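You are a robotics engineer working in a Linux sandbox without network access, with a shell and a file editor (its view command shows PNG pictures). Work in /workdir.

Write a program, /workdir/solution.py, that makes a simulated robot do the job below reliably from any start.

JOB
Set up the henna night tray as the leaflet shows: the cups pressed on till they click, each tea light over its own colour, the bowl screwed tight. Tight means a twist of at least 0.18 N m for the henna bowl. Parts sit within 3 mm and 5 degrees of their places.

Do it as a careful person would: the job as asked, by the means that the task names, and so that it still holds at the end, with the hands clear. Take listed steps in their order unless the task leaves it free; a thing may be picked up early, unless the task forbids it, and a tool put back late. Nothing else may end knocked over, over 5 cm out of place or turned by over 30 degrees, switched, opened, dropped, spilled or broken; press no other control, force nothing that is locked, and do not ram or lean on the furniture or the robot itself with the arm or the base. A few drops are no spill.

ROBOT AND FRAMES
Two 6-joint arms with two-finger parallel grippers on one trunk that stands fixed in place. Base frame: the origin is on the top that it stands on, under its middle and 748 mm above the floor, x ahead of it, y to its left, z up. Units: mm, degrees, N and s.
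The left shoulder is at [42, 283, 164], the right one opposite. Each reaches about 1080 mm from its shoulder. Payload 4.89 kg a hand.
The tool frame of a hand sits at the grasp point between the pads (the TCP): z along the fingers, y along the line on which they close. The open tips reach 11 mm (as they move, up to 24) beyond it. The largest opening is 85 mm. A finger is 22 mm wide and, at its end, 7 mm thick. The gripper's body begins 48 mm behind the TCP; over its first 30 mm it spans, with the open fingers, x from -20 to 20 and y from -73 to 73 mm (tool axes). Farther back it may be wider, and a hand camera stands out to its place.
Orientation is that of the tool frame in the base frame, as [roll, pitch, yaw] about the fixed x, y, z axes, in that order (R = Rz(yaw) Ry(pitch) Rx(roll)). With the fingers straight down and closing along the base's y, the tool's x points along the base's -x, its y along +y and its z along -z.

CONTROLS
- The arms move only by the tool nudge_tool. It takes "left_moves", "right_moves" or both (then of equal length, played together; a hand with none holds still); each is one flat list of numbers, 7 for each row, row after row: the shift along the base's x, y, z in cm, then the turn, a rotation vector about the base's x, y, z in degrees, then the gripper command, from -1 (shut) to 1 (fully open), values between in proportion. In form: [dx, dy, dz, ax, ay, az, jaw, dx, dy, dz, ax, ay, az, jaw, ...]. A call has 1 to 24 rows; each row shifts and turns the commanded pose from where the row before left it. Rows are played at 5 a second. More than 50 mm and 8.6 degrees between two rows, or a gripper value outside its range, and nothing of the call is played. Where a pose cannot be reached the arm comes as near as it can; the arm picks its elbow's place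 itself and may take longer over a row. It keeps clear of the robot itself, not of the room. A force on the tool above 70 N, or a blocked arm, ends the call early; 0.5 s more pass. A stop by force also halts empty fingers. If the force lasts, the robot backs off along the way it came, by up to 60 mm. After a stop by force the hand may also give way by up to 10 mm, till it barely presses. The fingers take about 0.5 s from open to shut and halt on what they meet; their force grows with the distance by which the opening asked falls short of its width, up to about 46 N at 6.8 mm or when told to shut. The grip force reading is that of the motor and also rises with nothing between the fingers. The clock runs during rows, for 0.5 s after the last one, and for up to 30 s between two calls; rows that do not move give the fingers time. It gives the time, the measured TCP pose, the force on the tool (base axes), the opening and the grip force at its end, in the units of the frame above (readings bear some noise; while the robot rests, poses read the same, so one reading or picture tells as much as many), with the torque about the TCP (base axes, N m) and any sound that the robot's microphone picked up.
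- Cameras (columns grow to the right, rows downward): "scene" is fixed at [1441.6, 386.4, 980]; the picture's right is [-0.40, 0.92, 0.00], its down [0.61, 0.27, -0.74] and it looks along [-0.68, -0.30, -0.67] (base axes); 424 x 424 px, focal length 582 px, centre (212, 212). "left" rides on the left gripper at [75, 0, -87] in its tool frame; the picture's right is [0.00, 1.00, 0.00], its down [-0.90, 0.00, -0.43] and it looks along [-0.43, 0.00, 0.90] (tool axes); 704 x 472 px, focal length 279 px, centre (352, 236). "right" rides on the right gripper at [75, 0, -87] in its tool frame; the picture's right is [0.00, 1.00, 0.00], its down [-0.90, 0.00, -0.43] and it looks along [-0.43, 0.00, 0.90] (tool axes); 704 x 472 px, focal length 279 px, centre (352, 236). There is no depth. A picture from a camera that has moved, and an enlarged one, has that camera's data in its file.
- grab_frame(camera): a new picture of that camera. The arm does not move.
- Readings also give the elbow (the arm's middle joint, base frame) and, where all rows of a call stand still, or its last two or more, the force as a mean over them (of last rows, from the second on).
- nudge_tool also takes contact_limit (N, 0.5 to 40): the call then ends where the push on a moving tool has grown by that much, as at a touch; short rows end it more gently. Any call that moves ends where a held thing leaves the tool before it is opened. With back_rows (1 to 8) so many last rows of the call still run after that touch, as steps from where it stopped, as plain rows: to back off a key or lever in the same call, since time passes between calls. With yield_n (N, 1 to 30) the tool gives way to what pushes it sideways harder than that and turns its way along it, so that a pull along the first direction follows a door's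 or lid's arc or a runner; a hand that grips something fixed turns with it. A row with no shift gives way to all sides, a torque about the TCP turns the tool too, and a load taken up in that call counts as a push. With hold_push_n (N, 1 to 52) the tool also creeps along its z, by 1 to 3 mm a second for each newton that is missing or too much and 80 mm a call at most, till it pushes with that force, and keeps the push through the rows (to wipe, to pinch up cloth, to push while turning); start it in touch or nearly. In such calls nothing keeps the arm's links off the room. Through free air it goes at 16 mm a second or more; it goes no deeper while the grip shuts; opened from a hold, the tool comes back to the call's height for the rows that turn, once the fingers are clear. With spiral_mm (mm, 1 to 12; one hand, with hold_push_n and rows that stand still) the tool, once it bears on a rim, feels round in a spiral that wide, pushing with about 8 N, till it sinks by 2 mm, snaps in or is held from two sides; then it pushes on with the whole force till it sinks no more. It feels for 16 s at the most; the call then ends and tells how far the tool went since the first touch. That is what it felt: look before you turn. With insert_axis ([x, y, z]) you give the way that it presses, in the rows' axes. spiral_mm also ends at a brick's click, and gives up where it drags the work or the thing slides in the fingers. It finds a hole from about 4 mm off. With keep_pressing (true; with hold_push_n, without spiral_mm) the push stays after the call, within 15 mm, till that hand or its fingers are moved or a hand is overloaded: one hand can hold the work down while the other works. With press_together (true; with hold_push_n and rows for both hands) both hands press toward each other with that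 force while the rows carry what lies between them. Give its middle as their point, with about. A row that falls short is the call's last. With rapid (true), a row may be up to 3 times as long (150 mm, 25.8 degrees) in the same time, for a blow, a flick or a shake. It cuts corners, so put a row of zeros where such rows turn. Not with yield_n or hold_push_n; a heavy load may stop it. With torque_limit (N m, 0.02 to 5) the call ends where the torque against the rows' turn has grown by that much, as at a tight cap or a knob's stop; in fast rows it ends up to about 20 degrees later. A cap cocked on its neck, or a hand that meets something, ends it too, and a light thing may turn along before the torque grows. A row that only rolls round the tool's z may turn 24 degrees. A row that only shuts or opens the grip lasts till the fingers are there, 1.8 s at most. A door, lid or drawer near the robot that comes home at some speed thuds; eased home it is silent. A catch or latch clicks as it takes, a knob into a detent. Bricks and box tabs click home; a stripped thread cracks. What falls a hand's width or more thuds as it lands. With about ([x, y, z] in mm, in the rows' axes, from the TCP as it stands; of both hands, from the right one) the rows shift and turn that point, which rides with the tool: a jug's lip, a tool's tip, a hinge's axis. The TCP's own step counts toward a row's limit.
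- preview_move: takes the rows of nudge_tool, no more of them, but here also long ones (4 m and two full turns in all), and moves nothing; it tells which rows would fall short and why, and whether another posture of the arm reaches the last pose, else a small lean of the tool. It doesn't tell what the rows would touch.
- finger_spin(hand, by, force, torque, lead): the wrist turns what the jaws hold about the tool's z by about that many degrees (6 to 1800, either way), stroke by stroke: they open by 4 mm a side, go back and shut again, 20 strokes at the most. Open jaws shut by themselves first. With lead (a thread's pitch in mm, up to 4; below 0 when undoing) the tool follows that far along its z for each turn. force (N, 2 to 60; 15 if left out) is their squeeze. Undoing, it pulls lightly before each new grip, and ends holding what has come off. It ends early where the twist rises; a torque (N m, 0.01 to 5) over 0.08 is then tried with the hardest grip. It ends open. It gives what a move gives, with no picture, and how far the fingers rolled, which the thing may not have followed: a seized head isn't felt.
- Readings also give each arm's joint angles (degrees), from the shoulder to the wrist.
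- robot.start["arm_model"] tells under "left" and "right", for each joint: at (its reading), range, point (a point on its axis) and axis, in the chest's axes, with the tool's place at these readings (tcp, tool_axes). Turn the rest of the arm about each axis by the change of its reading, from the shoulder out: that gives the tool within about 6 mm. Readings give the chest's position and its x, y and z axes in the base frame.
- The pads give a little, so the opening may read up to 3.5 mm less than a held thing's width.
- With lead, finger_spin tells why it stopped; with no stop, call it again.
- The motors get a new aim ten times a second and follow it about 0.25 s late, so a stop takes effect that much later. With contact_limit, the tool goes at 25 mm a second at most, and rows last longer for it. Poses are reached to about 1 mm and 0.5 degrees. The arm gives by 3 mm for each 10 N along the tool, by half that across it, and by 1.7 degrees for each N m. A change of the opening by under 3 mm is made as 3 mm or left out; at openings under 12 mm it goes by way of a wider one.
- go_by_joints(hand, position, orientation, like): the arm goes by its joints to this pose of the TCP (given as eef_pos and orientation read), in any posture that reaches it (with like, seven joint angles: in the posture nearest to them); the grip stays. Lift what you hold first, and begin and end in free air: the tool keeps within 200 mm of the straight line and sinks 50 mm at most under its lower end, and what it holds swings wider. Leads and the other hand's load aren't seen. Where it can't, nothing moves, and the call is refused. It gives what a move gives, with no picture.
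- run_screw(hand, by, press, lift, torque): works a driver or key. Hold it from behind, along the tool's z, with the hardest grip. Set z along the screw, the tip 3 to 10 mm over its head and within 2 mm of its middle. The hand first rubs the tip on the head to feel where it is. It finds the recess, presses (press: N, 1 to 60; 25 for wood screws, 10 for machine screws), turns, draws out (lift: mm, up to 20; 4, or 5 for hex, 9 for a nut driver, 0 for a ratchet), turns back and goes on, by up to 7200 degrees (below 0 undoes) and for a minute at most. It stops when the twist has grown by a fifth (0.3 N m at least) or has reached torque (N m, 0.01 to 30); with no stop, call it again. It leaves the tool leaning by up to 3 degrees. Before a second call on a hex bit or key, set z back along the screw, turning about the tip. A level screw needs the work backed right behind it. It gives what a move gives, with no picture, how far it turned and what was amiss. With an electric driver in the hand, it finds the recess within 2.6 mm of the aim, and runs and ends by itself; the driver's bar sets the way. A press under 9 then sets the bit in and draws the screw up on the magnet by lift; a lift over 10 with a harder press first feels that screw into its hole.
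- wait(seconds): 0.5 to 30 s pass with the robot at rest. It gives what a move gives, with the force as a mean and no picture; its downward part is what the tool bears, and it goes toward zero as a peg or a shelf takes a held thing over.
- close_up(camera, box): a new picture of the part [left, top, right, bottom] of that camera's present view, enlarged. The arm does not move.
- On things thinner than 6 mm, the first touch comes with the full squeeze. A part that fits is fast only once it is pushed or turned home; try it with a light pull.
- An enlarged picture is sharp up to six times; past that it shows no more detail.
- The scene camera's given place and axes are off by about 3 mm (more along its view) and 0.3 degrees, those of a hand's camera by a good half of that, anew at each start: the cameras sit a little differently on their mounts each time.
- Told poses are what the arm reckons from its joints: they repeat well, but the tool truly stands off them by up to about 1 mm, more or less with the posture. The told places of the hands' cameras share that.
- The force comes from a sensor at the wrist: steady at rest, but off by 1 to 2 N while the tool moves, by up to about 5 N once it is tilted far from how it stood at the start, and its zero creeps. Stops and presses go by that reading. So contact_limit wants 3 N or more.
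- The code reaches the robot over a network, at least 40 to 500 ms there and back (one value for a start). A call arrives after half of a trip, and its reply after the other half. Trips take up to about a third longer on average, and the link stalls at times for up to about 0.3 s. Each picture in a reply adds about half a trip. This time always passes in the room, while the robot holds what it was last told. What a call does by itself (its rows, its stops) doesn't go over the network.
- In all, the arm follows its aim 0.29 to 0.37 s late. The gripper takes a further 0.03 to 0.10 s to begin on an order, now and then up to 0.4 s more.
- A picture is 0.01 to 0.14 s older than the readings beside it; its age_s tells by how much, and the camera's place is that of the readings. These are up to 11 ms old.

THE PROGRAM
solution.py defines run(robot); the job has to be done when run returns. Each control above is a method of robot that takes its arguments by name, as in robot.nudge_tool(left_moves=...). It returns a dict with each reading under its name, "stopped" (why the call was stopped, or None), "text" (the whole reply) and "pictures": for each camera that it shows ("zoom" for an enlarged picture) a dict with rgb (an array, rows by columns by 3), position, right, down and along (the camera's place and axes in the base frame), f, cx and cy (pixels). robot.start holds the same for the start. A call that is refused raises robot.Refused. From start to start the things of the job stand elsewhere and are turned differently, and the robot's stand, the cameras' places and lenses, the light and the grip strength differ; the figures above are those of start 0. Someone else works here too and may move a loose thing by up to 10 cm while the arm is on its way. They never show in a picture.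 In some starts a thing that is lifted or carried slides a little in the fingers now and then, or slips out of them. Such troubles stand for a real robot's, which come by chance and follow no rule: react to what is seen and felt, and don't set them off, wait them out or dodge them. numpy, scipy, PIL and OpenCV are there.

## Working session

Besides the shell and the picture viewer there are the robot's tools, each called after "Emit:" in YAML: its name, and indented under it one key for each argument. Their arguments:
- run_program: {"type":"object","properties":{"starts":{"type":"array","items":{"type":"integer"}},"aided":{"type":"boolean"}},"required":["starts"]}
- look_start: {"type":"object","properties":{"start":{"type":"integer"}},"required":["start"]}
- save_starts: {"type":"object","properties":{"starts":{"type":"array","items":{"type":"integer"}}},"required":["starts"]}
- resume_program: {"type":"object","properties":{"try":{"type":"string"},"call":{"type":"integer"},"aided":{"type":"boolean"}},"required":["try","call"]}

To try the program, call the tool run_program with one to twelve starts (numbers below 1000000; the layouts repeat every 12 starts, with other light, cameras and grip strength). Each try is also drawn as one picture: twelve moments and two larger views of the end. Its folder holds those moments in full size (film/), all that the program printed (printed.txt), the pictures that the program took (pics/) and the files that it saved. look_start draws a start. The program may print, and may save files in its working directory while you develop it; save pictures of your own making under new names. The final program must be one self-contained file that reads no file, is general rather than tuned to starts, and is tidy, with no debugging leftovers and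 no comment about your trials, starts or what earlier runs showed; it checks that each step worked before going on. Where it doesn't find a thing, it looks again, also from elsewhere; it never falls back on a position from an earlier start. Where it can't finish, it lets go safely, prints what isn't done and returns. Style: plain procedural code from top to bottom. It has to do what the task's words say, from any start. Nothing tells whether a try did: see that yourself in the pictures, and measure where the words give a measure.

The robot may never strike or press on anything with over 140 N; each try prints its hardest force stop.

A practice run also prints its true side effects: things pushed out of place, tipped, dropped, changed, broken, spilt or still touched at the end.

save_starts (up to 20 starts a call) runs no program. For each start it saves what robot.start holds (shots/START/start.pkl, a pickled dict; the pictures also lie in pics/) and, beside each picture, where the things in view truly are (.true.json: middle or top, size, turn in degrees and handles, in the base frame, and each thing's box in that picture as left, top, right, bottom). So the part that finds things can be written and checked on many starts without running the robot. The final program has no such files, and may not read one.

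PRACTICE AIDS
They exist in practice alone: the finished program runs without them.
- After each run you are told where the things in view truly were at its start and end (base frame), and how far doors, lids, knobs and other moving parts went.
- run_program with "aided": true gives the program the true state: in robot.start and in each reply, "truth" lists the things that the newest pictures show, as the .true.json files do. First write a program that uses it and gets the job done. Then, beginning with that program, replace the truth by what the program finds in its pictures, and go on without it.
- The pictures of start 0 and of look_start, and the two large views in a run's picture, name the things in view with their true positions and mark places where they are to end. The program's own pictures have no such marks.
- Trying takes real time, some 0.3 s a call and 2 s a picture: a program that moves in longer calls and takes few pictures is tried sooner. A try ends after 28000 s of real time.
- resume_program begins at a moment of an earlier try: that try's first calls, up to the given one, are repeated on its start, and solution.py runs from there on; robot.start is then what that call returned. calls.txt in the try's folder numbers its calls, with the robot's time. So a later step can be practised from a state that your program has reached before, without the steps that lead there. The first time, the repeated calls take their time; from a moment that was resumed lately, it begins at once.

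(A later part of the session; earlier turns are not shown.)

```bash
cd /workdir && cat src/40_outline.py src/50_vision.py src/60_arm.py src/62_room.py
```

```text
# ---------------------------------------------------------------- outlines
# An outline is an array with a row [point, direction] for each piece of edge.

def circle_edge(radius, height, middle=(0, 0), spacing=2.0):
    angles = np.linspace(0, 2 * np.pi, int(2 * np.pi * radius / spacing) + 1, endpoint=False)
    cos, sin, zero = np.cos(angles), np.sin(angles), 0 * angles
    return np.c_[middle[0] + radius * cos, middle[1] + radius * sin, height + zero, -sin, cos, zero]


def line_edge(start, end, spacing=2.0):
    start, end = np.array(start, float), np.array(end, float)
    count = max(1, round(np.linalg.norm(end - start) / spacing))
    shares = (np.arange(count)[:, None] + 0.5) / count
    return np.c_[start + shares * (end - start), np.tile(unit(end - start), (count, 1))]


def posed(pose, edges):
    return np.c_[apply(pose, edges[:, :3]), edges[:, 3:] @ pose[:3, :3].T]


def all_round(edges, count):
    return np.vstack([posed(turn(z=360 * k / count), np.vstack(edges)) for k in range(count)])


def peg_place(number):
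    """Pegs 0 and 2 stand in the pink flowers, 1 and 3 in the green ones."""
    return shift(*PEG_RING * heading(45 + 90 * number))


def painted_edges():
    """The dots and the petals' tips on the tray's floor."""
    def flower(petals, tip, shoulder, half_width, spacing):
        return all_round([line_edge((shoulder, side * half_width, 0), (tip, 0, 0), spacing)[:-1]
                          for side in (-1, 1)], petals)

    dots = [circle_edge(3, 0, 121.6 * heading(7.5 * k), 3) for k in range(-3, 4)]
    big = flower(16, 76.8, 59, 9.5, 4)
    edges = [all_round(dots, 4), big[np.abs(wrapped(bearing(big.T), 90)) < 30]]
    for k in range(4):
        edges.append(posed(peg_place(k), flower(10, 38.4, 29, 7.4, 3)))
        edges.append(posed(shift(*98.6 * heading(90 * k)), flower(6, 15.9, 11.5, 4.9, 2)))
    edges = np.vstack(edges)
    return edges[np.hypot(edges[:, 0], edges[:, 1]) < 126]


def carrier_edges():
    ring = circle_edge(14.5, 4.5, (SOCKET_RING, 0), 3)
    return all_round([ring[ring[:, 0] > SOCKET_RING - 13], circle_edge(9.5, 3, (SOCKET_RING, 0), 3),
                      line_edge((15, 5, 4), (37, 5, 4), 3), line_edge((15, -5, 4), (37, -5, 4), 3),
                      line_edge((4.4, -3.5, 18), (4.4, 3.5, 18), 1)], 4)


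def leaflet_edges(inset=0.0, spacing=6):
    x, low, high = LEAFLET_WIDTH / 2 - inset, inset, LEAFLET_HEIGHT - inset
    corners = [(-x, low, 0), (x, low, 0), (x, high, 0), (-x, high, 0)]
    sides = [line_edge(corners[k - 1], corners[k], spacing) for k in range(4)]
    return posed(turn(x=LEAFLET_SLOPE), np.vstack(sides))


def build_model(kind):
    """The edges that a thing always has, its flanks, and a map of its solid section."""
    section = np.array(SECTIONS[kind], float)
    edges = [circle_edge(*section[k]) for k in CREASES[kind]]
    flanks = np.vstack([line_edge((a[0], 0, a[1]), (b[0], 0, b[1]))
                        for a, b in zip(section, section[1:])])
    if kind in ("tray", "leaflet"):
        edges, flanks = [painted_edges() if kind == "tray" else leaflet_edges()], flanks[:0]
    if kind == "carrier":
        edges.append(carrier_edges())
    solid = np.zeros((1300, 320), np.uint8)
    corners = np.vstack([(-5, section[0, 1]), section, (-5, section[-1, 1])]) * 10 + (0, 20)
    cv2.fillPoly(solid, [corners.round().astype(np.int32)], 1)
    return {"edges": np.vstack(edges), "flanks": flanks[flanks[:, 5] > 0.1],
            "solid": cv2.erode(solid, np.ones((5, 5), np.uint8)) > 0,
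            "radius": section[:, 0].max(), "height": section[:, 1].max()}


MODELS = {kind: build_model(kind) for kind in SECTIONS}


def hidden_by(kind, pose, points, eye):
    """Which of the points the thing at this pose hides from the eye."""
    back = np.linalg.inv(pose)
    points, eye = apply(back, points), apply(back, eye)
    steps = 0.8 + 120 * np.linspace(0, 1, 40)[:, None] ** 2
    rays = points[:, None] + steps * unit(eye - points)[:, None]
    solid = MODELS[kind]["solid"]
    rows = np.clip(rays[..., 2] * 10 + 20.5, 0, solid.shape[0] - 1).astype(int)
    columns = np.minimum(np.hypot(rays[..., 0], rays[..., 1]) * 10 + 0.5, solid.shape[1] - 1)
    return solid[rows, columns.astype(int)].any(axis=1)


def outline(kind, pose, eye, most=2000):
    """The edges that a thing at this pose shows to the eye, in so many pieces at most."""
    model = MODELS[kind]
    x, y, z = apply(np.linalg.inv(pose), eye)
    radius, _, height, outward, _, upward = model["flanks"].T
    grazing = (radius + outward / upward * (z - height)) / max(np.hypot(x, y), 1e-6)
    edges = [model["edges"]]
    for side in (-1, 1):
        angle = np.arctan2(y, x) + side * np.arccos(np.clip(grazing, -1, 1))
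        cos, sin = np.cos(angle), np.sin(angle)
        edges.append(np.c_[radius * cos, radius * sin, height,
                           outward * cos, outward * sin, upward][np.abs(grazing) < 1])
    edges = np.vstack(edges)
    edges = posed(pose, edges[::len(edges) // most + 1])
    return edges[~hidden_by(kind, pose, edges[:, :3], eye)]


# ---------------------------------------------------------------- pictures

def slopes(rgb):
    """The colour slopes' products (xx, xy, yy) at each pixel, in units of the grain."""
    image = cv2.GaussianBlur(np.sqrt(rgb.astype(np.float32) + 8), (0, 0), 1.0)
    dx, dy = cv2.Scharr(image, -1, 1, 0) / 32, cv2.Scharr(image, -1, 0, 1) / 32
    products = np.dstack([(dx * dx).sum(2), (dx * dy).sum(2), (dy * dy).sum(2)])
    grain = np.percentile(products[..., 0] + products[..., 2], 20)
    return products / np.float32(np.clip(grain, 0.015 ** 2, 0.04 ** 2))


def edge_strength(products, cos, sin):
    """How strongly the colour changes in this direction, and not across it."""
    xx, xy, yy = np.moveaxis(products, -1, 0)
    along = cos * cos * xx + 2 * cos * sin * xy + sin * sin * yy
    return np.sqrt(np.maximum(along - 5 * (xx + yy - along), 0))


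def project(view, points):
    local = (np.asarray(points) - view["eye"][:3, 3]) @ view["eye"][:3, :3]
    return local[..., :2] / np.maximum(local[..., 2:], 1) * view["f"] + view["middle"]


def sample(image, pixels, how=cv2.INTER_LINEAR):
    return cv2.remap(image, np.clip(pixels, -99, 9999).astype(np.float32), None, how)


def in_sight(view, points):
    """Which points are in the picture and not behind the robot."""
    return sample(view["clear"], project(view, points)[None], cv2.INTER_NEAREST)[0] > 0


def screened(view, bodies):
    """The view, less what these convex sets of points cover in it."""
    clear = view["clear"].copy()
    for points in bodies:
        if ((points - view["eye"][:3, 3]) @ view["eye"][:3, 2]).min() > 10:
            cv2.fillConvexPoly(clear, cv2.convexHull(project(view, points).astype(np.int32)), 0)
    return {**view, "clear": clear}


def overhead(view, middle, half, step):
    """A level grid of points round the middle, their colours, and which are in sight."""
    span = np.arange(-half, half + step / 2, step)
    points = middle + np.dstack([*np.meshgrid(span, span), np.zeros((len(span),) * 2)])
    pixels = project(view, points)
    seen = sample(view["clear"], pixels, cv2.INTER_NEAREST) > 0
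    return points, sample(view["rgb"], pixels), seen


def has_colour(rgb, colour):
    red, green, blue = np.moveaxis(rgb + 4.0, -1, 0)
    if colour == "pink":
        return (red > 1.25 * green) & (blue > 0.95 * green) & (blue > 0.25 * red)
    if colour == "green":
        return (green > 1.05 * red) & (green > 1.15 * blue)
    if colour == "red":
        return (red > 2 * green) & (red > 2 * blue)
    if colour == "yellow":
        return (green > 1.9 * blue) & (green > 0.5 * red) & (red > green)
    if colour == "blue":
        return (blue > 0.95 * red) & (blue > 0.95 * green) & (blue > 30)
    return (blue > 0.62 * red) & (blue < 1.05 * red) & (green > blue) & (red > 70)


def match_edges(view, kind, pose, reach):
    """For each piece of the outline, the nearest clear edge of the picture within reach.

    Gives the points, the directions of search, the distances to the edges (nan where there
    is none), the size of a pixel there, and the share of the outline that is in sight.
    """
    eye = view["eye"][:3, 3]
    edges = outline(kind, pose, eye)
    seen = in_sight(view, edges[:, :3])
    if seen.sum() < 8:
        return np.zeros((0, 3)), np.zeros((0, 3)), np.zeros(0), 1.0, 0.0
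    points, ways = edges[seen, :3], edges[seen, 3:]
    normals = unit(np.cross(points - eye, ways))
    pixel = np.median((points - eye) @ view["eye"][:3, 2]) / view["f"]
    reach = max(reach, 2 * pixel)
    offsets = np.linspace(-reach, reach, 2 * min(int(reach / pixel), 40) + 5)
    way = unit(project(view, points + 0.1 * ways) - project(view, points))
    pixels = project(view, points[:, None] + offsets[:, None] * normals[:, None])
    strength = edge_strength(sample(view["slopes"], pixels, cv2.INTER_CUBIC), -way[:, 1:], way[:, :1])
    before, at, after = strength[:, :-2], strength[:, 1:-1], strength[:, 2:]
    merit = ((at > before) & (at >= after) & (at > 4)) * at / (at + 12)
    merit = merit * np.exp(-(offsets[1:-1] / reach) ** 2)
    best = np.arange(len(points)), merit.argmax(axis=1)
    between = (after - before)[best] / (4 * at - 2 * before - 2 * after + 1e-9)[best]
    gaps = offsets[best[1] + 1] + between * (offsets[1] - offsets[0])
    return points, normals, np.where(merit[best] > 0, gaps, np.nan), pixel, seen.mean()


def weighted_rows(match, pivot, reach):
    """The equations that tie a small move about the pivot to the matched edges."""
    points, normals, gaps, pixel, _ = match
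    weights = np.nan_to_num(1 / (1 + (gaps / max(0.4 * reach, 0.8 * pixel)) ** 2)) / (0.3 + pixel)
    rows = np.c_[normals, np.radians(np.cross(points - pivot, normals))]
    return rows * weights[:, None], np.nan_to_num(gaps) * weights


def fit(kind, pose, views, slack, reaches=(3, 2, 1.4, 1, 0.7, 0.5, 0.5)):
    """Moves the pose till its outline lies on the pictures' edges.

    slack tells how far it may be off, along and about the base's axes. Gives the pose and
    its support: the share of the outline that the pictures bear out.
    """
    total, hold = np.zeros(6), np.diag(1 / np.array(slack, float))
    for reach in reaches:
        pivot = apply(pose, (0, 0, 0 if kind == "tray" else 0.8 * MODELS[kind]["height"]))
        rows, gaps = zip(*[weighted_rows(match_edges(view, kind, pose, reach), pivot, reach)
                           for view in views])
        step = np.linalg.lstsq(np.vstack([*rows, hold]), np.concatenate([*gaps, -hold @ total]),
                               rcond=None)[0]
        pose, total = nudged(pose, step, pivot), total + step
    return pose, support(kind, pose, views)


def support(kind, pose, views):
    borne, sight = 0.0, 0.0
    for view in views:
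        _, _, gaps, pixel, share = match_edges(view, kind, pose, 0.8)
        if share:
            borne += share * np.mean(np.abs(gaps) < 0.3 + 0.6 * pixel)
            sight += share
    return borne / max(sight, 0.2 if kind == "tray" else 0.6)


# ---------------------------------------------------------------- the arms
# The left arm is the mirror image of the right one, so all is reckoned for the right.

HANDS = ("left", "right")
OTHER = {"left": "right", "right": "left"}
MIRROR = {"left": np.diag([1.0, -1, 1, 1]), "right": np.eye(4)}
SHOULDER = np.array([60.0, -420.0, 164.1])
UPPER_ARM, FOREARM, WRIST_ASIDE, WRIST_AHEAD, HAND_LENGTH = 425.0, 392.0, 134.0, 100.0, 242.0
JOINT_LIMITS = np.array([(-165, 165), (-90, 107), (20, 162), (-60, 268), (15, 165), (-170, 170)])
HAND_CAMERA = shift(75, 0, -87.3) @ turn(y=-25.46) @ turn(z=90)


def joints_for(hand, pose, leeway=0):
    """The six joint angles that give this pose with the elbow up, or None."""
    pose = MIRROR[hand] @ pose @ MIRROR[hand]
    axis = pose[:3, 2]
    wrist = pose[:3, 3] - HAND_LENGTH * axis - SHOULDER
    if np.hypot(*wrist[:2]) < WRIST_ASIDE + 10:
        return None
    pan = bearing(wrist) - np.degrees(np.arcsin(WRIST_ASIDE / np.hypot(*wrist[:2])))
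    ahead, aside = turn(z=pan)[:3, :2].T
    link = unit(np.cross(axis, aside))
    out, up = (wrist - WRIST_AHEAD * link) @ ahead, wrist[2] - WRIST_AHEAD * link[2]
    bend = (out ** 2 + up ** 2 - UPPER_ARM ** 2 - FOREARM ** 2) / (2 * UPPER_ARM * FOREARM)
    if abs(bend) > 1:
        return None
    elbow = np.arccos(bend)
    lift = np.arctan2(out, up) - np.arctan2(FOREARM * np.sin(elbow), UPPER_ARM + FOREARM * bend)
    pitch = lift + elbow + np.arctan2(link[2], link @ ahead)
    roll = np.arctan2(link @ pose[:3, 1], -link @ pose[:3, 0])
    joints = np.r_[pan, np.degrees([lift, elbow, pitch, np.arccos(axis @ aside), roll])]
    low, high = JOINT_LIMITS.T
    return joints if ((joints > low - leeway) & (joints < high + leeway)).all() else None


def link_frames(hand, joints):
    """The frames at the shoulder, the elbow, the wrist and the TCP."""
    pan, lift, bend, pitch, lean, roll = joints
    shoulder = shift(*SHOULDER) @ turn(z=pan) @ turn(y=lift)
    elbow = shoulder @ shift(z=UPPER_ARM) @ turn(y=bend)
    wrist = elbow @ shift(z=FOREARM) @ turn(y=-pitch)
    tool = (wrist @ shift(WRIST_AHEAD, WRIST_ASIDE) @ turn(x=90 - lean) @ turn(y=180)
            @ shift(z=HAND_LENGTH) @ turn(z=roll))
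    return [MIRROR[hand] @ frame for frame in (shoulder, elbow, wrist, tool @ MIRROR[hand])]


def tip_reach(width):
    """How far the finger tips reach beyond the TCP at this opening."""
    return np.sqrt(57 ** 2 - (width / 2 - 6) ** 2) - 33


def pointing_down(position, yaw):
    """The tool pose with the fingers down and the camera toward this bearing."""
    return shift(*position) @ turn(z=yaw) @ turn(x=180)


# ---------------------------------------------------------------- keeping clear
# The robot is taken as balls, rows [centre, radius]. The things are taken as blocks
# (pose, half length, half width, rounding, half height): boxes with round upright edges.

def balls(start, end, radius):
    """A rod made of overlapping balls."""
    count = int(np.linalg.norm(np.subtract(end, start)) / radius * 1.3) + 2
    return np.c_[np.linspace(start, end, count), np.full(count, radius)]


def posed_balls(pose, rods):
    return np.c_[apply(pose, rods[:, :3]), rods[:, 3]]


def gap(some, others):
    return (cdist(some[:, :3], others[:, :3]) - some[:, 3:] - others[:, 3]).min()


def block(low, high, rounding, half_length=0.0, half_width=0.0, pose=np.eye(4)):
    return pose @ shift(z=(low + high) / 2), half_length, half_width, rounding, (high - low) / 2


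COLUMN = balls(SHOULDER * (1, 1, 0), SHOULDER, 64)
LINKS = [np.vstack([balls((0, 0, 0), (0, 156, 0), 61), balls((0, 138, 0), (0, 138, 400), 50),
                    balls((0, 138, 80), (0, 138, 105), 51)]),
         np.vstack([balls((0, 20, 0), (0, 150, 0), 60), balls((0, 7, 0), (0, 7, 392), 42)]),
         np.vstack([balls((0, -15, 0), (0, 134, 0), 42), balls((-15, 134, 0), (100, 134, 0), 42)])]
MAST = np.vstack([balls((0, 0, 0), (0, 0, 30), 56), balls((15, 0, 65), (-85, 0, 65), 38),
                  balls((-20, 0, 90), (-180, 0, 800), 24)])
BLOCKS = {
    "cup": [block(0, 24, 24.5)],
    "light": [block(0, 16, 19)],
    "pillar": [block(0, 62, 17)],
    "carrier": [block(0, 5, 14.5, SOCKET_RING, 0), block(0, 5, 14.5, 0, SOCKET_RING), block(0, 18, 14)],
    "bowl": [block(0, 11, 16), block(11, 40, 28.5)],
    "lid": [block(0, 12, 28.5), block(12, 20, 20), block(20, 38, 8)],
    "cone": [block(0, 120, 12)],
    "tray": [block(-FLOOR, 0, TRAY_RADIUS), block(0, ROD_TOP, 6)]
            + [block(0, 11, 0, 4, 26, turn(z=22.5 * k) @ shift(132)) for k in range(16)]
            + [block(0, 8, 4, pose=peg_place(k)) for k in range(4)]
            + [block(0, 8, 10, pose=turn(z=90 * k) @ shift(SOCKET_RING)) for k in range(4)],
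}


@functools.lru_cache(maxsize=None)
def gripper_balls(width):
    """The hand with its camera, and the fingers, in the tool's frame."""
    half, tip = width / 2, tip_reach(width)
    finger = np.vstack([balls((-7, half + 3.5, tip - 4), (7, half + 3.5, tip - 4), 4),
                        balls((-5, half + 6, tip - 12), (5, half + 6, tip - 12), 6.5),
                        balls((0, half + 9, tip - 22), (0, half + 9, tip - 32), 11),
                        balls((0, half + 13, tip - 46), (0, half + 15, tip - 58), 17)])
    palm = np.vstack([balls((0, 0, -88), (0, 0, -HAND_LENGTH), 40),
                      balls((0, -32 - 0.4 * half, -63), (0, 32 + 0.4 * half, -63), 24),
                      balls((80, 0, -98), (50, 0, -115), 30)])
    return palm, np.vstack([finger, finger * (1, -1, 1, 1)])


def arm_balls(hand, joints, width):
    """The column, upper arm, forearm, wrist, hand and fingers of an arm."""
    frames = link_frames(hand, joints)
    links = [COLUMN, *LINKS, *gripper_balls(round(width))]
    return [posed_balls(*link) for link in zip([MIRROR[hand], *frames, frames[3]], links)]


def packed(blocks):
    return {"frames": np.linalg.inv([piece[0] for piece in blocks])[:, :3],
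            "sizes": np.array([piece[1:] for piece in blocks]).T[..., None]}


def things_on_table(without=None):
    """The arms' plates, the fixtures, the tray and the parts, as blocks."""
    things = [("tray", JOB["tray"])] + [(part["kind"], part["pose"]) for part in JOB["parts"]
                                        if part is not without and part["state"] != "held"]
    return ([block(0, 8, 0, 110, 110, shift(*apply(MIRROR[hand], SHOULDER)[:2], JOB["table"])) for hand in HANDS]
            + [piece for name, piece in JOB["fixtures"].items() if without != "leaflet" or name not in ("sheet", "foot")]
            + [(pose @ piece[0], *piece[1:]) for kind, pose in things for piece in BLOCKS[kind]])


def surroundings(hand, without=None, other_joints=None):
    """All that this arm has to keep clear of, the other arm included."""
    other = OTHER[hand]
    joints = joints_now(other) if other_joints is None else other_joints
    return {**packed([block(-100, JOB["table"], 3000), *things_on_table(without)]),
            "other": np.vstack(arm_balls(other, joints, JOB["jaw"][other]))}


def block_gaps(room, rods):
    """For each block, the gap to the nearest ball."""
    x, y, z = np.abs(room["frames"] @ np.c_[rods[:, :3], np.ones(len(rods))].T).swapaxes(0, 1)
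    half_length, half_width, rounding, half_height = room["sizes"]
    aside = np.hypot(np.maximum(x - half_length, 0), np.maximum(y - half_width, 0)) - rounding
    return (np.hypot(np.maximum(aside, 0), np.maximum(z - half_height, 0)) - rods[:, 3]).min(axis=1)


def block_gap(room, rods):
    return block_gaps(room, rods).min()


def clearance(room, hand, pose, width, load=None):
    """The room to spare with the tool at this pose; below 0 where it may not go."""
    joints = joints_for(hand, pose)
    if joints is None:
        return -100.0
    column, upper, fore, wrist, palm, fingers = arm_balls(hand, joints, width)
    if load is not None:
        fingers = np.vstack([fingers, posed_balls(pose, load)])
    trunk, arm = np.vstack([column, upper]), np.vstack([fore, wrist, palm])
    whole = np.vstack([upper, arm, fingers])
    return min(gap(wrist, trunk) - 38, gap(palm, trunk) - 34, gap(fingers, trunk) - 22,
               gap(palm, fore) - 10, gap(whole, room["other"]) - 30, gap(whole, MAST) - 8,
               block_gap(room, upper), block_gap(room, arm) - 6, block_gap(room, fingers) - 1)
```

```bash
cd /workdir && cat src/64_move.py src/66_look.py src/70_survey.py
```

```text
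# ---------------------------------------------------------------- moving

class Setback(Exception):
    """A step went otherwise than planned."""


def command(control, **arguments):
    try:
        reply = getattr(JOB["robot"], control)(**arguments)
    except JOB["robot"].Refused as refusal:
        raise Setback(f"{control} was refused: {refusal}") from refusal
    if "left_eef_pos" in reply:
        JOB["reading"] = reply
    return reply


def reading(hand, name):
    return np.array(JOB["reading"][f"{hand}_{name}"], float)


def tool_pose(hand):
    pose = shift(*reading(hand, "eef_pos"))
    pose[:3, :3] = Rotation.from_euler("xyz", reading(hand, "orientation"), degrees=True).as_matrix()
    return pose


def joints_now(hand):
    return np.delete(reading(hand, "joint angles"), 2)


def held_by(hand):
    return next((p for p in JOB["parts"] if p["state"] == "held" and p["hand"] == hand), None)


def rows_for(hand, poses):
    jaw = JOB["jaw"][hand] / 42.5 - 1
    steps = [difference(a, b) / (10, 10, 10, 1, 1, 1) for a, b in zip([JOB["aim"][hand], *poses], poses)]
    return {f"{hand}_moves": [float(number) for step in steps for number in (*step, jaw)]}


def play(hand, poses, **options):
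    """Leads the tool through the poses, a row each, and keeps track of the commanded pose."""
    for first in range(0, len(poses), 24):
        batch = poses[first:first + 24]
        reply = command("nudge_tool", **rows_for(hand, batch), **options)
        miss = difference(batch[-1], tool_pose(hand))
        if not reply["stopped"] and np.linalg.norm(reading(hand, "contact_force")) > 4:
            JOB["aim"][hand] = batch[-1]
        elif reply["stopped"] or np.abs(miss).max() > 2.5:
            JOB["aim"][hand] = tool_pose(hand)
        else:
            JOB["aim"][hand] = nudged(batch[-1], 0.3 * miss, batch[-1][:3, 3])
        if reply["stopped"] or np.abs(miss).max() > 8:
            break
    return reply


def glide(hand, goal, step=20.0, **options):
    """Moves the tool in a straight line, by step mm a row at most."""
    start = JOB["aim"][hand]
    way = difference(start, goal)
    count = int(max(np.linalg.norm(way[:3]) / step, np.linalg.norm(way[3:]) / 6)) + 1
    return play(hand, [nudged(start, way * (k + 1) / count, start[:3, 3]) for k in range(count)], **options)


def set_jaw(hand, width):
    JOB["jaw"][hand] = float(np.clip(width, 0, 85))
    return play(hand, [JOB["aim"][hand]])


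def leg(hand, start, goal, straight):
    """Closely spaced poses to the goal, led by the joints or with the TCP on a straight line."""
    first, last = joints_for(hand, start, 4), joints_for(hand, goal)
    if first is None or last is None:
        return None
    shares = np.linspace(0, 1, 9)
    for _ in range(2):
        poses = [link_frames(hand, first + share * (last - first))[3] for share in shares]
        if straight:
            poses = [placed(start[:3, 3] + share * (goal - start)[:3, 3], pose)
                     for share, pose in zip(shares, poses)]
        if len(shares) == 9:
            steps = np.array([difference(a, b) for a, b in zip(poses, poses[1:])]).reshape(-1, 2, 3)
            shares = np.linspace(0, 1, int(8 * (np.linalg.norm(steps, axis=2) / (15, 3.8)).max()) + 2)
    return poses[1:]


def load_balls(kind, grip):
    """A held part in the tool's frame, with some room round it."""
    model = MODELS[kind]
    points = np.vstack([model["edges"][::4, :3], model["flanks"][::4, :3]])
    return np.c_[apply(grip, points), np.full(len(points), 8)]


def lifted(hand, pose, height):
    """The pose at this height, drawn toward the shoulder as far as it takes to stay in reach."""
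    inward = unit((apply(MIRROR[hand], SHOULDER) - pose[:3, 3]) * (1, 1, 0))
    poses = [shift(*pull * inward) @ shift(z=height - pose[2, 3]) @ pose for pull in range(0, 120, 8)]
    return next((pose for pose in poses if joints_for(hand, pose) is not None), poses[0])


def find_path(room, hand, start, goal, width, load=None):
    """The legs of a clear way from start to goal, the lowest that is found, or None."""
    def routes():
        if np.linalg.norm((goal - start)[:3, 3]) < 40:
            yield [], True
        low = np.clip(max(start[2, 3], goal[2, 3]), JOB["table"] + (130 if load is None else 0), 260)
        for height in np.arange(low, 600, 15):
            ends = [lifted(hand, pose, max(height, pose[2, 3])) for pose in (start, goal)]
            yield from ((ends, straight) for straight in (True, False))
        random = np.random.default_rng(0)
        for scope in np.linspace(0.2, 1, 200):
            ends = [shift(*random.normal(0, 15 * scope, 2), random.uniform(0, 200 * scope)) @ pose
                    @ shift(z=-random.uniform(0, 60 * scope)) if pose[2, 3] < 400 else pose for pose in (start, goal)]
            middle = (joints_for(hand, start, 4) + joints_for(hand, goal)) / 2 + random.normal(0, 12 * scope, 6)
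            yield [ends[0], shift(z=random.uniform(0, 150 * scope)) @ link_frames(hand, middle)[3], ends[1]], False

    def spare(pose):
        return clearance(room, hand, pose, width, load)

    def is_clear(pose):
        nearness = [room_there - 1 + max(0, np.linalg.norm((pose - end)[:3, 3]) - 60) / 25
                    for end, room_there in at_ends]
        return spare(pose) >= min(6, *nearness)

    at_ends = [(start, max(spare(start), -15)), (goal, spare(goal))]
    if at_ends[1][1] < -3 or joints_for(hand, start, 4) is None:
        return None
    for corners, straight in routes():
        legs, stops = [], [start, *corners, goal]
        for a, b in zip(stops, stops[1:]):
            if np.abs(difference(a, b)).max() > 0.01:
                legs.append(leg(hand, a, b, straight or a is start or b is goal))
                if legs[-1] is None or not all(map(is_clear, legs[-1])):
                    break
        else:
            return legs
    return None


def travel(hand, goal):
    """Takes the tool, with what it holds, to the goal by a clear way."""
    part = held_by(hand)
    load = load_balls(part["kind"], part["grip"]) if part else None
    width = max(float(reading(hand, "width")), JOB["jaw"][hand])
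    legs = find_path(surroundings(hand), hand, JOB["aim"][hand], goal, width, load)
    if legs is None:
        raise Setback(f"no clear way for the {hand} hand")
    poses = [JOB["aim"][hand]]
    for points in legs:
        for pose, following in zip(points, points[1:]):
            step = np.linalg.norm(difference(poses[-1], following).reshape(2, 3), axis=1)
            if step[0] > (32 if part else 48) or step[1] > 8.3:
                poses.append(pose)
        poses += [points[-1]] * 2
    reply = play(hand, poses[1:] or [goal])
    if reply["stopped"] or np.abs(difference(goal, tool_pose(hand))).max() > 4:
        raise Setback(f"the {hand} hand did not arrive ({reply['stopped']})")


def rest_joints(hand):
    """The arm stretched upward, its shoulder turned from the mats as far as the leaflet allows."""
    room, now = surroundings(hand), joints_now(hand)[0]
    best, home = (-np.inf, now), packed(leaflet_blocks(JOB.get("leaflet home", JOB["leaflet"])).values())
    for step in (-5, 5):
        for pan in np.arange(now, 100 if step > 0 else -145, step):
            upper = arm_balls(hand, (pan, -10, 30, 20, 90, 0), 0)[1]
            if block_gap(room, upper) < 8 and pan != now:
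                break
            shoulder = apply(link_frames(hand, (pan, 0, 0, 0, 0, 0))[0], (0, 150, 0))
            away = min([380] + [apart(shoulder, mat[0][:3, 3]) for mat in JOB["mats"]])
            best = max(best, (away + 2 * min(block_gap(room, upper), block_gap(home, upper), 20) - 0.2 * abs(pan - 20), pan))
    return np.array([best[1], -10, 30, 20, 90, 0])


def park(hand):
    rest = link_frames(hand, rest_joints(hand))[3]
    if np.linalg.norm((rest - JOB["aim"][hand])[:3, 3]) > 30:
        travel(hand, rest)


def raise_hand(hand):
    """Lifts the hand over all on the table by the forearm alone."""
    pan, lift, bend, _, _, roll = joints_now(hand)
    bend = np.clip(60 - lift, 25, bend)
    glide(hand, link_frames(hand, (pan, lift, bend, lift + bend, 90, roll))[3], 40)


# ---------------------------------------------------------------- taking pictures

def finger_boxes(width):
    """The corners of the boxes that the hand's own camera sees of the gripper."""
    inner, tip = width / 2 - 0.5, tip_reach(width) + 0.5
    boxes = [((-12, inner, -50), (12, inner + 9, tip)), ((-10, inner, -50), (10, inner + 19, tip - 6)),
             ((-20, inner, -70), (20, inner + 33, tip - 42)), ((-40, 0, -70), (20, 60, -48))]
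    return [np.array(list(itertools.product(*zip(*box)))) * (1, side, 1) for box in boxes for side in (-1, 1)]


def robot_bodies(camera, joints=None):
    """The robot as convex sets of points, for what it hides from this camera."""
    ball = unit(np.array([way for way in itertools.product((-1, 0, 1), repeat=3) if any(way)]))
    rods, bodies = [MAST[4:]], []
    for hand in HANDS:
        own, width = hand == camera, float(reading(hand, "width"))
        angles = joints if own and joints is not None else joints_now(hand)
        rods += arm_balls(hand, angles, width)[1:4 if own else 6]
        if own:
            bodies += [apply(link_frames(hand, angles)[3], box) for box in finger_boxes(width)]
    return bodies + [row[:3] + row[3] * ball for row in np.vstack(rods)]


def blank_view(camera, eye=None):
    """What the camera's whole picture would cover, now or from another place."""
    lens = JOB["lenses"][camera]
    if eye is None:
        eye = told_place(lens) if camera == "scene" else tool_pose(camera) @ HAND_CAMERA
    return {"eye": eye @ JOB["mount"][camera], "f": lens["f"], "middle": np.array([lens["cx"], lens["cy"]]),
            "clear": np.ones(lens["size"], np.uint8)}


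def told_place(picture):
    pose = shift(*picture["position"])
    axes = np.column_stack([picture["right"], picture["down"], picture["along"]])
    pose[:3, :3] = Rotation.from_matrix(axes).as_matrix()
    return pose


def look(camera, middle=None, radius=0.0):
    """A new view from the camera, enlarged to a ball of this radius round the middle."""
    whole = blank_view(camera)
    size, share = np.array(whole["clear"].shape[::-1]), 1.0
    if middle is not None:
        depth = max((middle - whole["eye"][:3, 3]) @ whole["eye"][:3, 2], 1)
        share = max(2 * radius * whole["f"] / depth / size[1], 1 / 6)
    if share > 0.9:
        picture = command("grab_frame", camera=camera)["pictures"][camera]
    else:
        corner = np.clip(project(whole, middle) - share * size / 2, 0, (1 - share) * size)
        box = [round(number) for number in (*corner, *(corner + share * size))]
        picture = command("close_up", camera=camera, box=box)["pictures"]["zoom"]
    rgb, told = np.ascontiguousarray(picture["rgb"]), told_place(picture)
    view = {"camera": camera, "rgb": rgb, "slopes": slopes(rgb), "told": told,
            "eye": told @ JOB["mount"][camera], "f": picture["f"],
            "middle": np.array([picture["cx"], picture["cy"]]) - 0.5,
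            "clear": np.pad(np.ones(np.subtract(rgb.shape[:2], 6), np.uint8), 3)}
    return screened(view, robot_bodies(camera))


# ---------------------------------------------------------------- the tray, the leaflet, the mats

LEVEL = (20, 20, 10, 1e-3, 1e-3, 10)     # the slack of a thing that is known to stand level
ON_TABLE = (8, 8, 1e-3, 1e-3, 1e-3, 3)
FREE = (20, 20, 10, 10, 10, 10)
CLOSE = (2, 1.5, 1, 0.7, 0.5, 0.5)       # the reaches of a fit that begins close to its goal


def spot_tray(view, middle, half):
    """The tray's rough pose from its colours, and how well they agree (0 to 1)."""
    points, rgb, _ = overhead(view, middle, half, 3)
    span = np.arange(-129, 130, 3)
    x, y = np.meshgrid(span, span)

    def share(colour, where):
        return cv2.filter2D(masks[colour], -1, np.float32(where / where.sum()), borderType=cv2.BORDER_CONSTANT)

    masks = {colour: np.float32(has_colour(rgb, colour)) for colour in ("pink", "green", "yellow")}
    best = (None, -1.0)
    for yaw in bearing(JOB["tray"][:3, 0]) + np.arange(-90, 90, 3):
        reach = [np.hypot(x - peg[0], y - peg[1]) for peg in PEG_RING * np.array([heading(yaw + 45 + 90 * k) for k in range(4)])]
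        ring = (np.abs(np.hypot(x, y) - 102) < 24) & (np.min(reach, axis=0) > 36)
        score = (share("pink", np.minimum(reach[0], reach[2]) < 33)
                 + share("green", np.minimum(reach[1], reach[3]) < 33) + share("yellow", ring)) / 3
        if score.max() > best[1]:
            best = shift(*points.reshape(-1, 3)[score.argmax()]) @ turn(z=yaw), score.max()
    return best


def fit_tray(view, rough):
    """The tray's pose and support in a view, from a pose that may be some mm off."""
    eye, best = view["eye"][:3, 3], (rough, 0.0)
    nearer = unit(eye - rough[:3, 3])
    for rise, yaw, x, y in itertools.product((0, 8, -8), (0, 2.5, -2.5), (0, 4, -4), (0, 4, -4)):
        start = shift(*(rise * nearer + (x, y, 0))) @ rough @ turn(z=yaw)
        best = max(best, fit("tray", start, [view], LEVEL, (5, 4, 3, 3, 2, 1.5, 1, 0.7)), key=lambda r: r[1])
        if best[1] > 0.7:
            break
    return best


def spot_leaflet(views):
    """The leaflet's rough pose: where, facing the tray, paper best fills its outline."""
    inside, outside = (leaflet_edges(inset, 40)[:, :3] for inset in (10, -10))
    papers = [cv2.blur(np.where(view["clear"], np.float32(has_colour(view["rgb"], "paper")) - 0.5, 0), (3, 3))
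              for view in views]
    places = np.array(list(itertools.product(range(-250, 251, 10), range(120, 380, 8), [0])))
    foot, best = JOB["tray"] @ shift(z=-FLOOR), (None, -np.inf)
    for yaw in range(0, 360, 3):
        facing = foot @ turn(z=yaw)
        score = sum(sign * sample(paper, project(view, apply(facing, places[:, None] + border))).mean(axis=1)
                    for view, paper in zip(views, papers) for sign, border in ((1, inside), (-1, outside)))
        if score.max() > best[1]:
            best = facing @ shift(*places[score.argmax()]), score.max()
    return best[0]


def leaflet_blocks(pose):
    sheet = pose @ turn(x=LEAFLET_SLOPE) @ shift(y=LEAFLET_HEIGHT / 2)
    return {"sheet": block(-3, 1, 0, LEAFLET_WIDTH / 2 + 2, LEAFLET_HEIGHT / 2 + 2, sheet),
            "foot": block(0, 2, 0, LEAFLET_WIDTH / 2, LEAFLET_FOOT / 2, pose @ shift(y=LEAFLET_FOOT / 2))}


def set_leaflet(pose):
    JOB["leaflet"] = pose
    JOB["fixtures"].update(leaflet_blocks(pose))


def find_leaflet(views):
    set_leaflet(fit("leaflet", spot_leaflet(views), views, ON_TABLE, (10, 8, 6, 4, 3, 2))[0])


def find_mats(view):
    """The blue mats near the tray, as blocks."""
    middle = apply(JOB["tray"], (0, 0, MAT - FLOOR))
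    points, rgb, seen = overhead(view, middle, 560, 2)
    blue = ndimage.binary_opening(has_colour(cv2.blur(rgb, (3, 3)), "blue") & seen, iterations=3)
    labels, count = ndimage.label(ndimage.binary_closing(blue, iterations=3))
    mats = []
    for patch in sorted((labels == k + 1 for k in range(count)), key=np.sum, reverse=True):
        (x, y), sides, yaw = cv2.minAreaRect(np.float32(points[patch][:, :2]))
        if patch.sum() > 3000 and apart((x, y), middle) < 450 and len(mats) < 2:
            mats.append(block(0, MAT, 0, sides[0] / 2 + 5, sides[1] / 2 + 5, shift(x, y, JOB["table"]) @ turn(z=yaw)))
    JOB["mats"] = mats
    JOB["fixtures"].update(enumerate(mats))


def set_tray(pose):
    """Takes up a new pose of the tray; the parts that are set on it go along."""
    for part in JOB["parts"]:
        if part["state"] == "set":
            part["pose"] = pose @ np.linalg.inv(JOB["tray"]) @ part["pose"]
    JOB["tray"] = pose


def calibrate(camera, sights):
    """Finds how the camera sits on its mount, from pairs of a view and the tray's pose in it.

    The hands' cameras also settle where the tray is; the scene camera has to agree with that.
    """
    tray, marks = JOB["tray"], MODELS["tray"]["edges"][::12, :3]
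    slack = (*[1e-2] * 6, 3, 3, 5, 0.3, 0.3, 0.3) if camera == "scene" else (*LEVEL, 2, 2, 2.5, 0.15, 0.15, 0.15)
    seen = [(view["told"], apply(np.linalg.inv(view["eye"]) @ fit("tray", pose, [view], FREE, (1, 0.7, 0.5, 0.5))[0], marks))
            for view, pose in sights]

    def unpack(numbers):
        numbers = numbers * slack
        return nudged(tray, numbers[:6], tray[:3, 3]), shift(*numbers[6:9]) @ turn(*numbers[9:])

    def misses(numbers):
        pose, mount = unpack(numbers)
        return np.r_[np.ravel([apply(told @ mount, local) - apply(pose, marks) for told, local in seen]), 0.4 * numbers]

    result = least_squares(misses, np.zeros(12))
    if np.sqrt(np.mean(result.fun[:-12] ** 2)) > 1.2:
        raise Setback(f"the {camera} camera's sights of the tray disagree")
    pose, JOB["mount"][camera] = unpack(result.x)
    set_tray(pose)
    JOB["table"] = pose[2, 3] - FLOOR


def calibrate_hand(hand):
    """Looks at the tray with the hand turned and leaning in several ways."""
    park(OTHER[hand])
    sights = []
    for swing, lean in ((-95, 0), (-30, 22), (30, -22), (95, 0)):
        middle = JOB["tray"][:3, 3]
        yaw = bearing(apply(MIRROR[hand], SHOULDER) - middle) + swing
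        room = surroundings(hand)
        poses = (shift(*middle) @ turn(*share * lean * JOB["leaflet"][:3, 1]) @ pointing_down((0, 0, height), yaw) @ shift(-25)
                 for share in (1, 0.6, 0) for height in (160, 200, 260))
        pose = next((pose for pose in poses if clearance(room, hand, pose, 85) > 12), None)
        if pose is None:
            continue
        travel(hand, pose)
        view = look(hand)
        tray, borne = fit_tray(view, spot_tray(view, middle, 300)[0])
        if borne > 0.5:
            set_tray(tray)
            sights.append((view, tray))
    if len(sights) < 2:
        raise Setback(f"the {hand} camera did not get a good sight of the tray")
    calibrate(hand, sights)


def calibrate_scene():
    middle = JOB["tray"][:3, 3]
    view = look("scene", middle, 150)
    tray, borne = fit_tray(view, spot_tray(view, middle, 200)[0])
    if borne < 0.4:
        raise Setback("the scene camera did not get a good sight of the tray")
    calibrate("scene", [(view, tray)])


def get_bearings():
    """Finds the tray, the leaflet and the mats, and calibrates the three cameras."""
    JOB["jaw"] = dict.fromkeys(HANDS, 85.0)
    for hand in HANDS:
        raise_hand(hand)
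    views = [look(camera) for camera in ("scene", *HANDS)]
    JOB["tray"], agreement = max((spot_tray(view, np.array([450, 0, 0]), 600) for view in views),
                                 key=lambda result: result[1])
    if agreement < 0.3:
        raise Setback("the tray is not in sight")
    JOB["table"] = JOB["tray"][2, 3] - FLOOR
    find_leaflet(views)
    hands = sorted(HANDS, key=lambda hand: -apart(apply(MIRROR[hand], SHOULDER), JOB["leaflet"][:3, 3]))
    calibrate_hand(hands[0])
    park(hands[0])
    calibrate_scene()
    views[0] = look("scene")
    find_mats(views[0])
    calibrate_hand(hands[1])
    find_leaflet([{**view, "eye": view["told"] @ JOB["mount"][view["camera"]]} for view in views])
    JOB["leaflet home"] = JOB["leaflet"]


def viewpoints(middle, radius, height):
    """Poses from which a hand's camera overlooks a round patch, with the share that it sees."""
    span = np.linspace(-radius, radius, 9)
    spots = middle + np.array([(x, y, 0) for x in span for y in span if np.hypot(x, y) <= radius])
    for hand in HANDS:
        room = surroundings(hand, other_joints=rest_joints(OTHER[hand]))
        for yaw, aside in itertools.product(range(0, 360, 30), ((0, 0), (0, 90), (0, -90), (-70, 0))):
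            pose = pointing_down(middle + height * UP, yaw) @ shift(*aside)
            if clearance(room, hand, pose, 85) > 8:
                view = screened(blank_view(hand, pose @ HAND_CAMERA), robot_bodies(hand, joints_for(hand, pose)))
                yield hand, pose, in_sight(view, spots).mean()


def overlook(middle, radius, height=240):
    """Views of a round patch: two from a hand's camera at different places, and the scene's."""
    options, views, eyes = list(viewpoints(middle, 0.85 * radius, height)), [], []

    def merit(option):
        hand, pose, share = option
        spread = min([140] + [apart((pose @ HAND_CAMERA)[:3, 3], eye) for eye in eyes])
        effort = np.abs(joints_for(hand, pose) - joints_now(hand)) @ (1, 1, 1, 0, 0, 0.3)
        return share + spread / 300 - effort / 1500

    while options and len(views) < 2:
        hand, pose, _ = options.pop(int(np.argmax([merit(option) for option in options])))
        park(OTHER[hand])
        JOB["jaw"][hand] = 85.0
        travel(hand, pose)
        views.append(look(hand, middle, radius))
        eyes.append(views[-1]["eye"][:3, 3])
    drawings = apply(JOB["leaflet"], leaflet_edges(25)[:, :3])
    return [screened(view, [drawings]) for view in views + [look("scene", middle, radius)]]
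```

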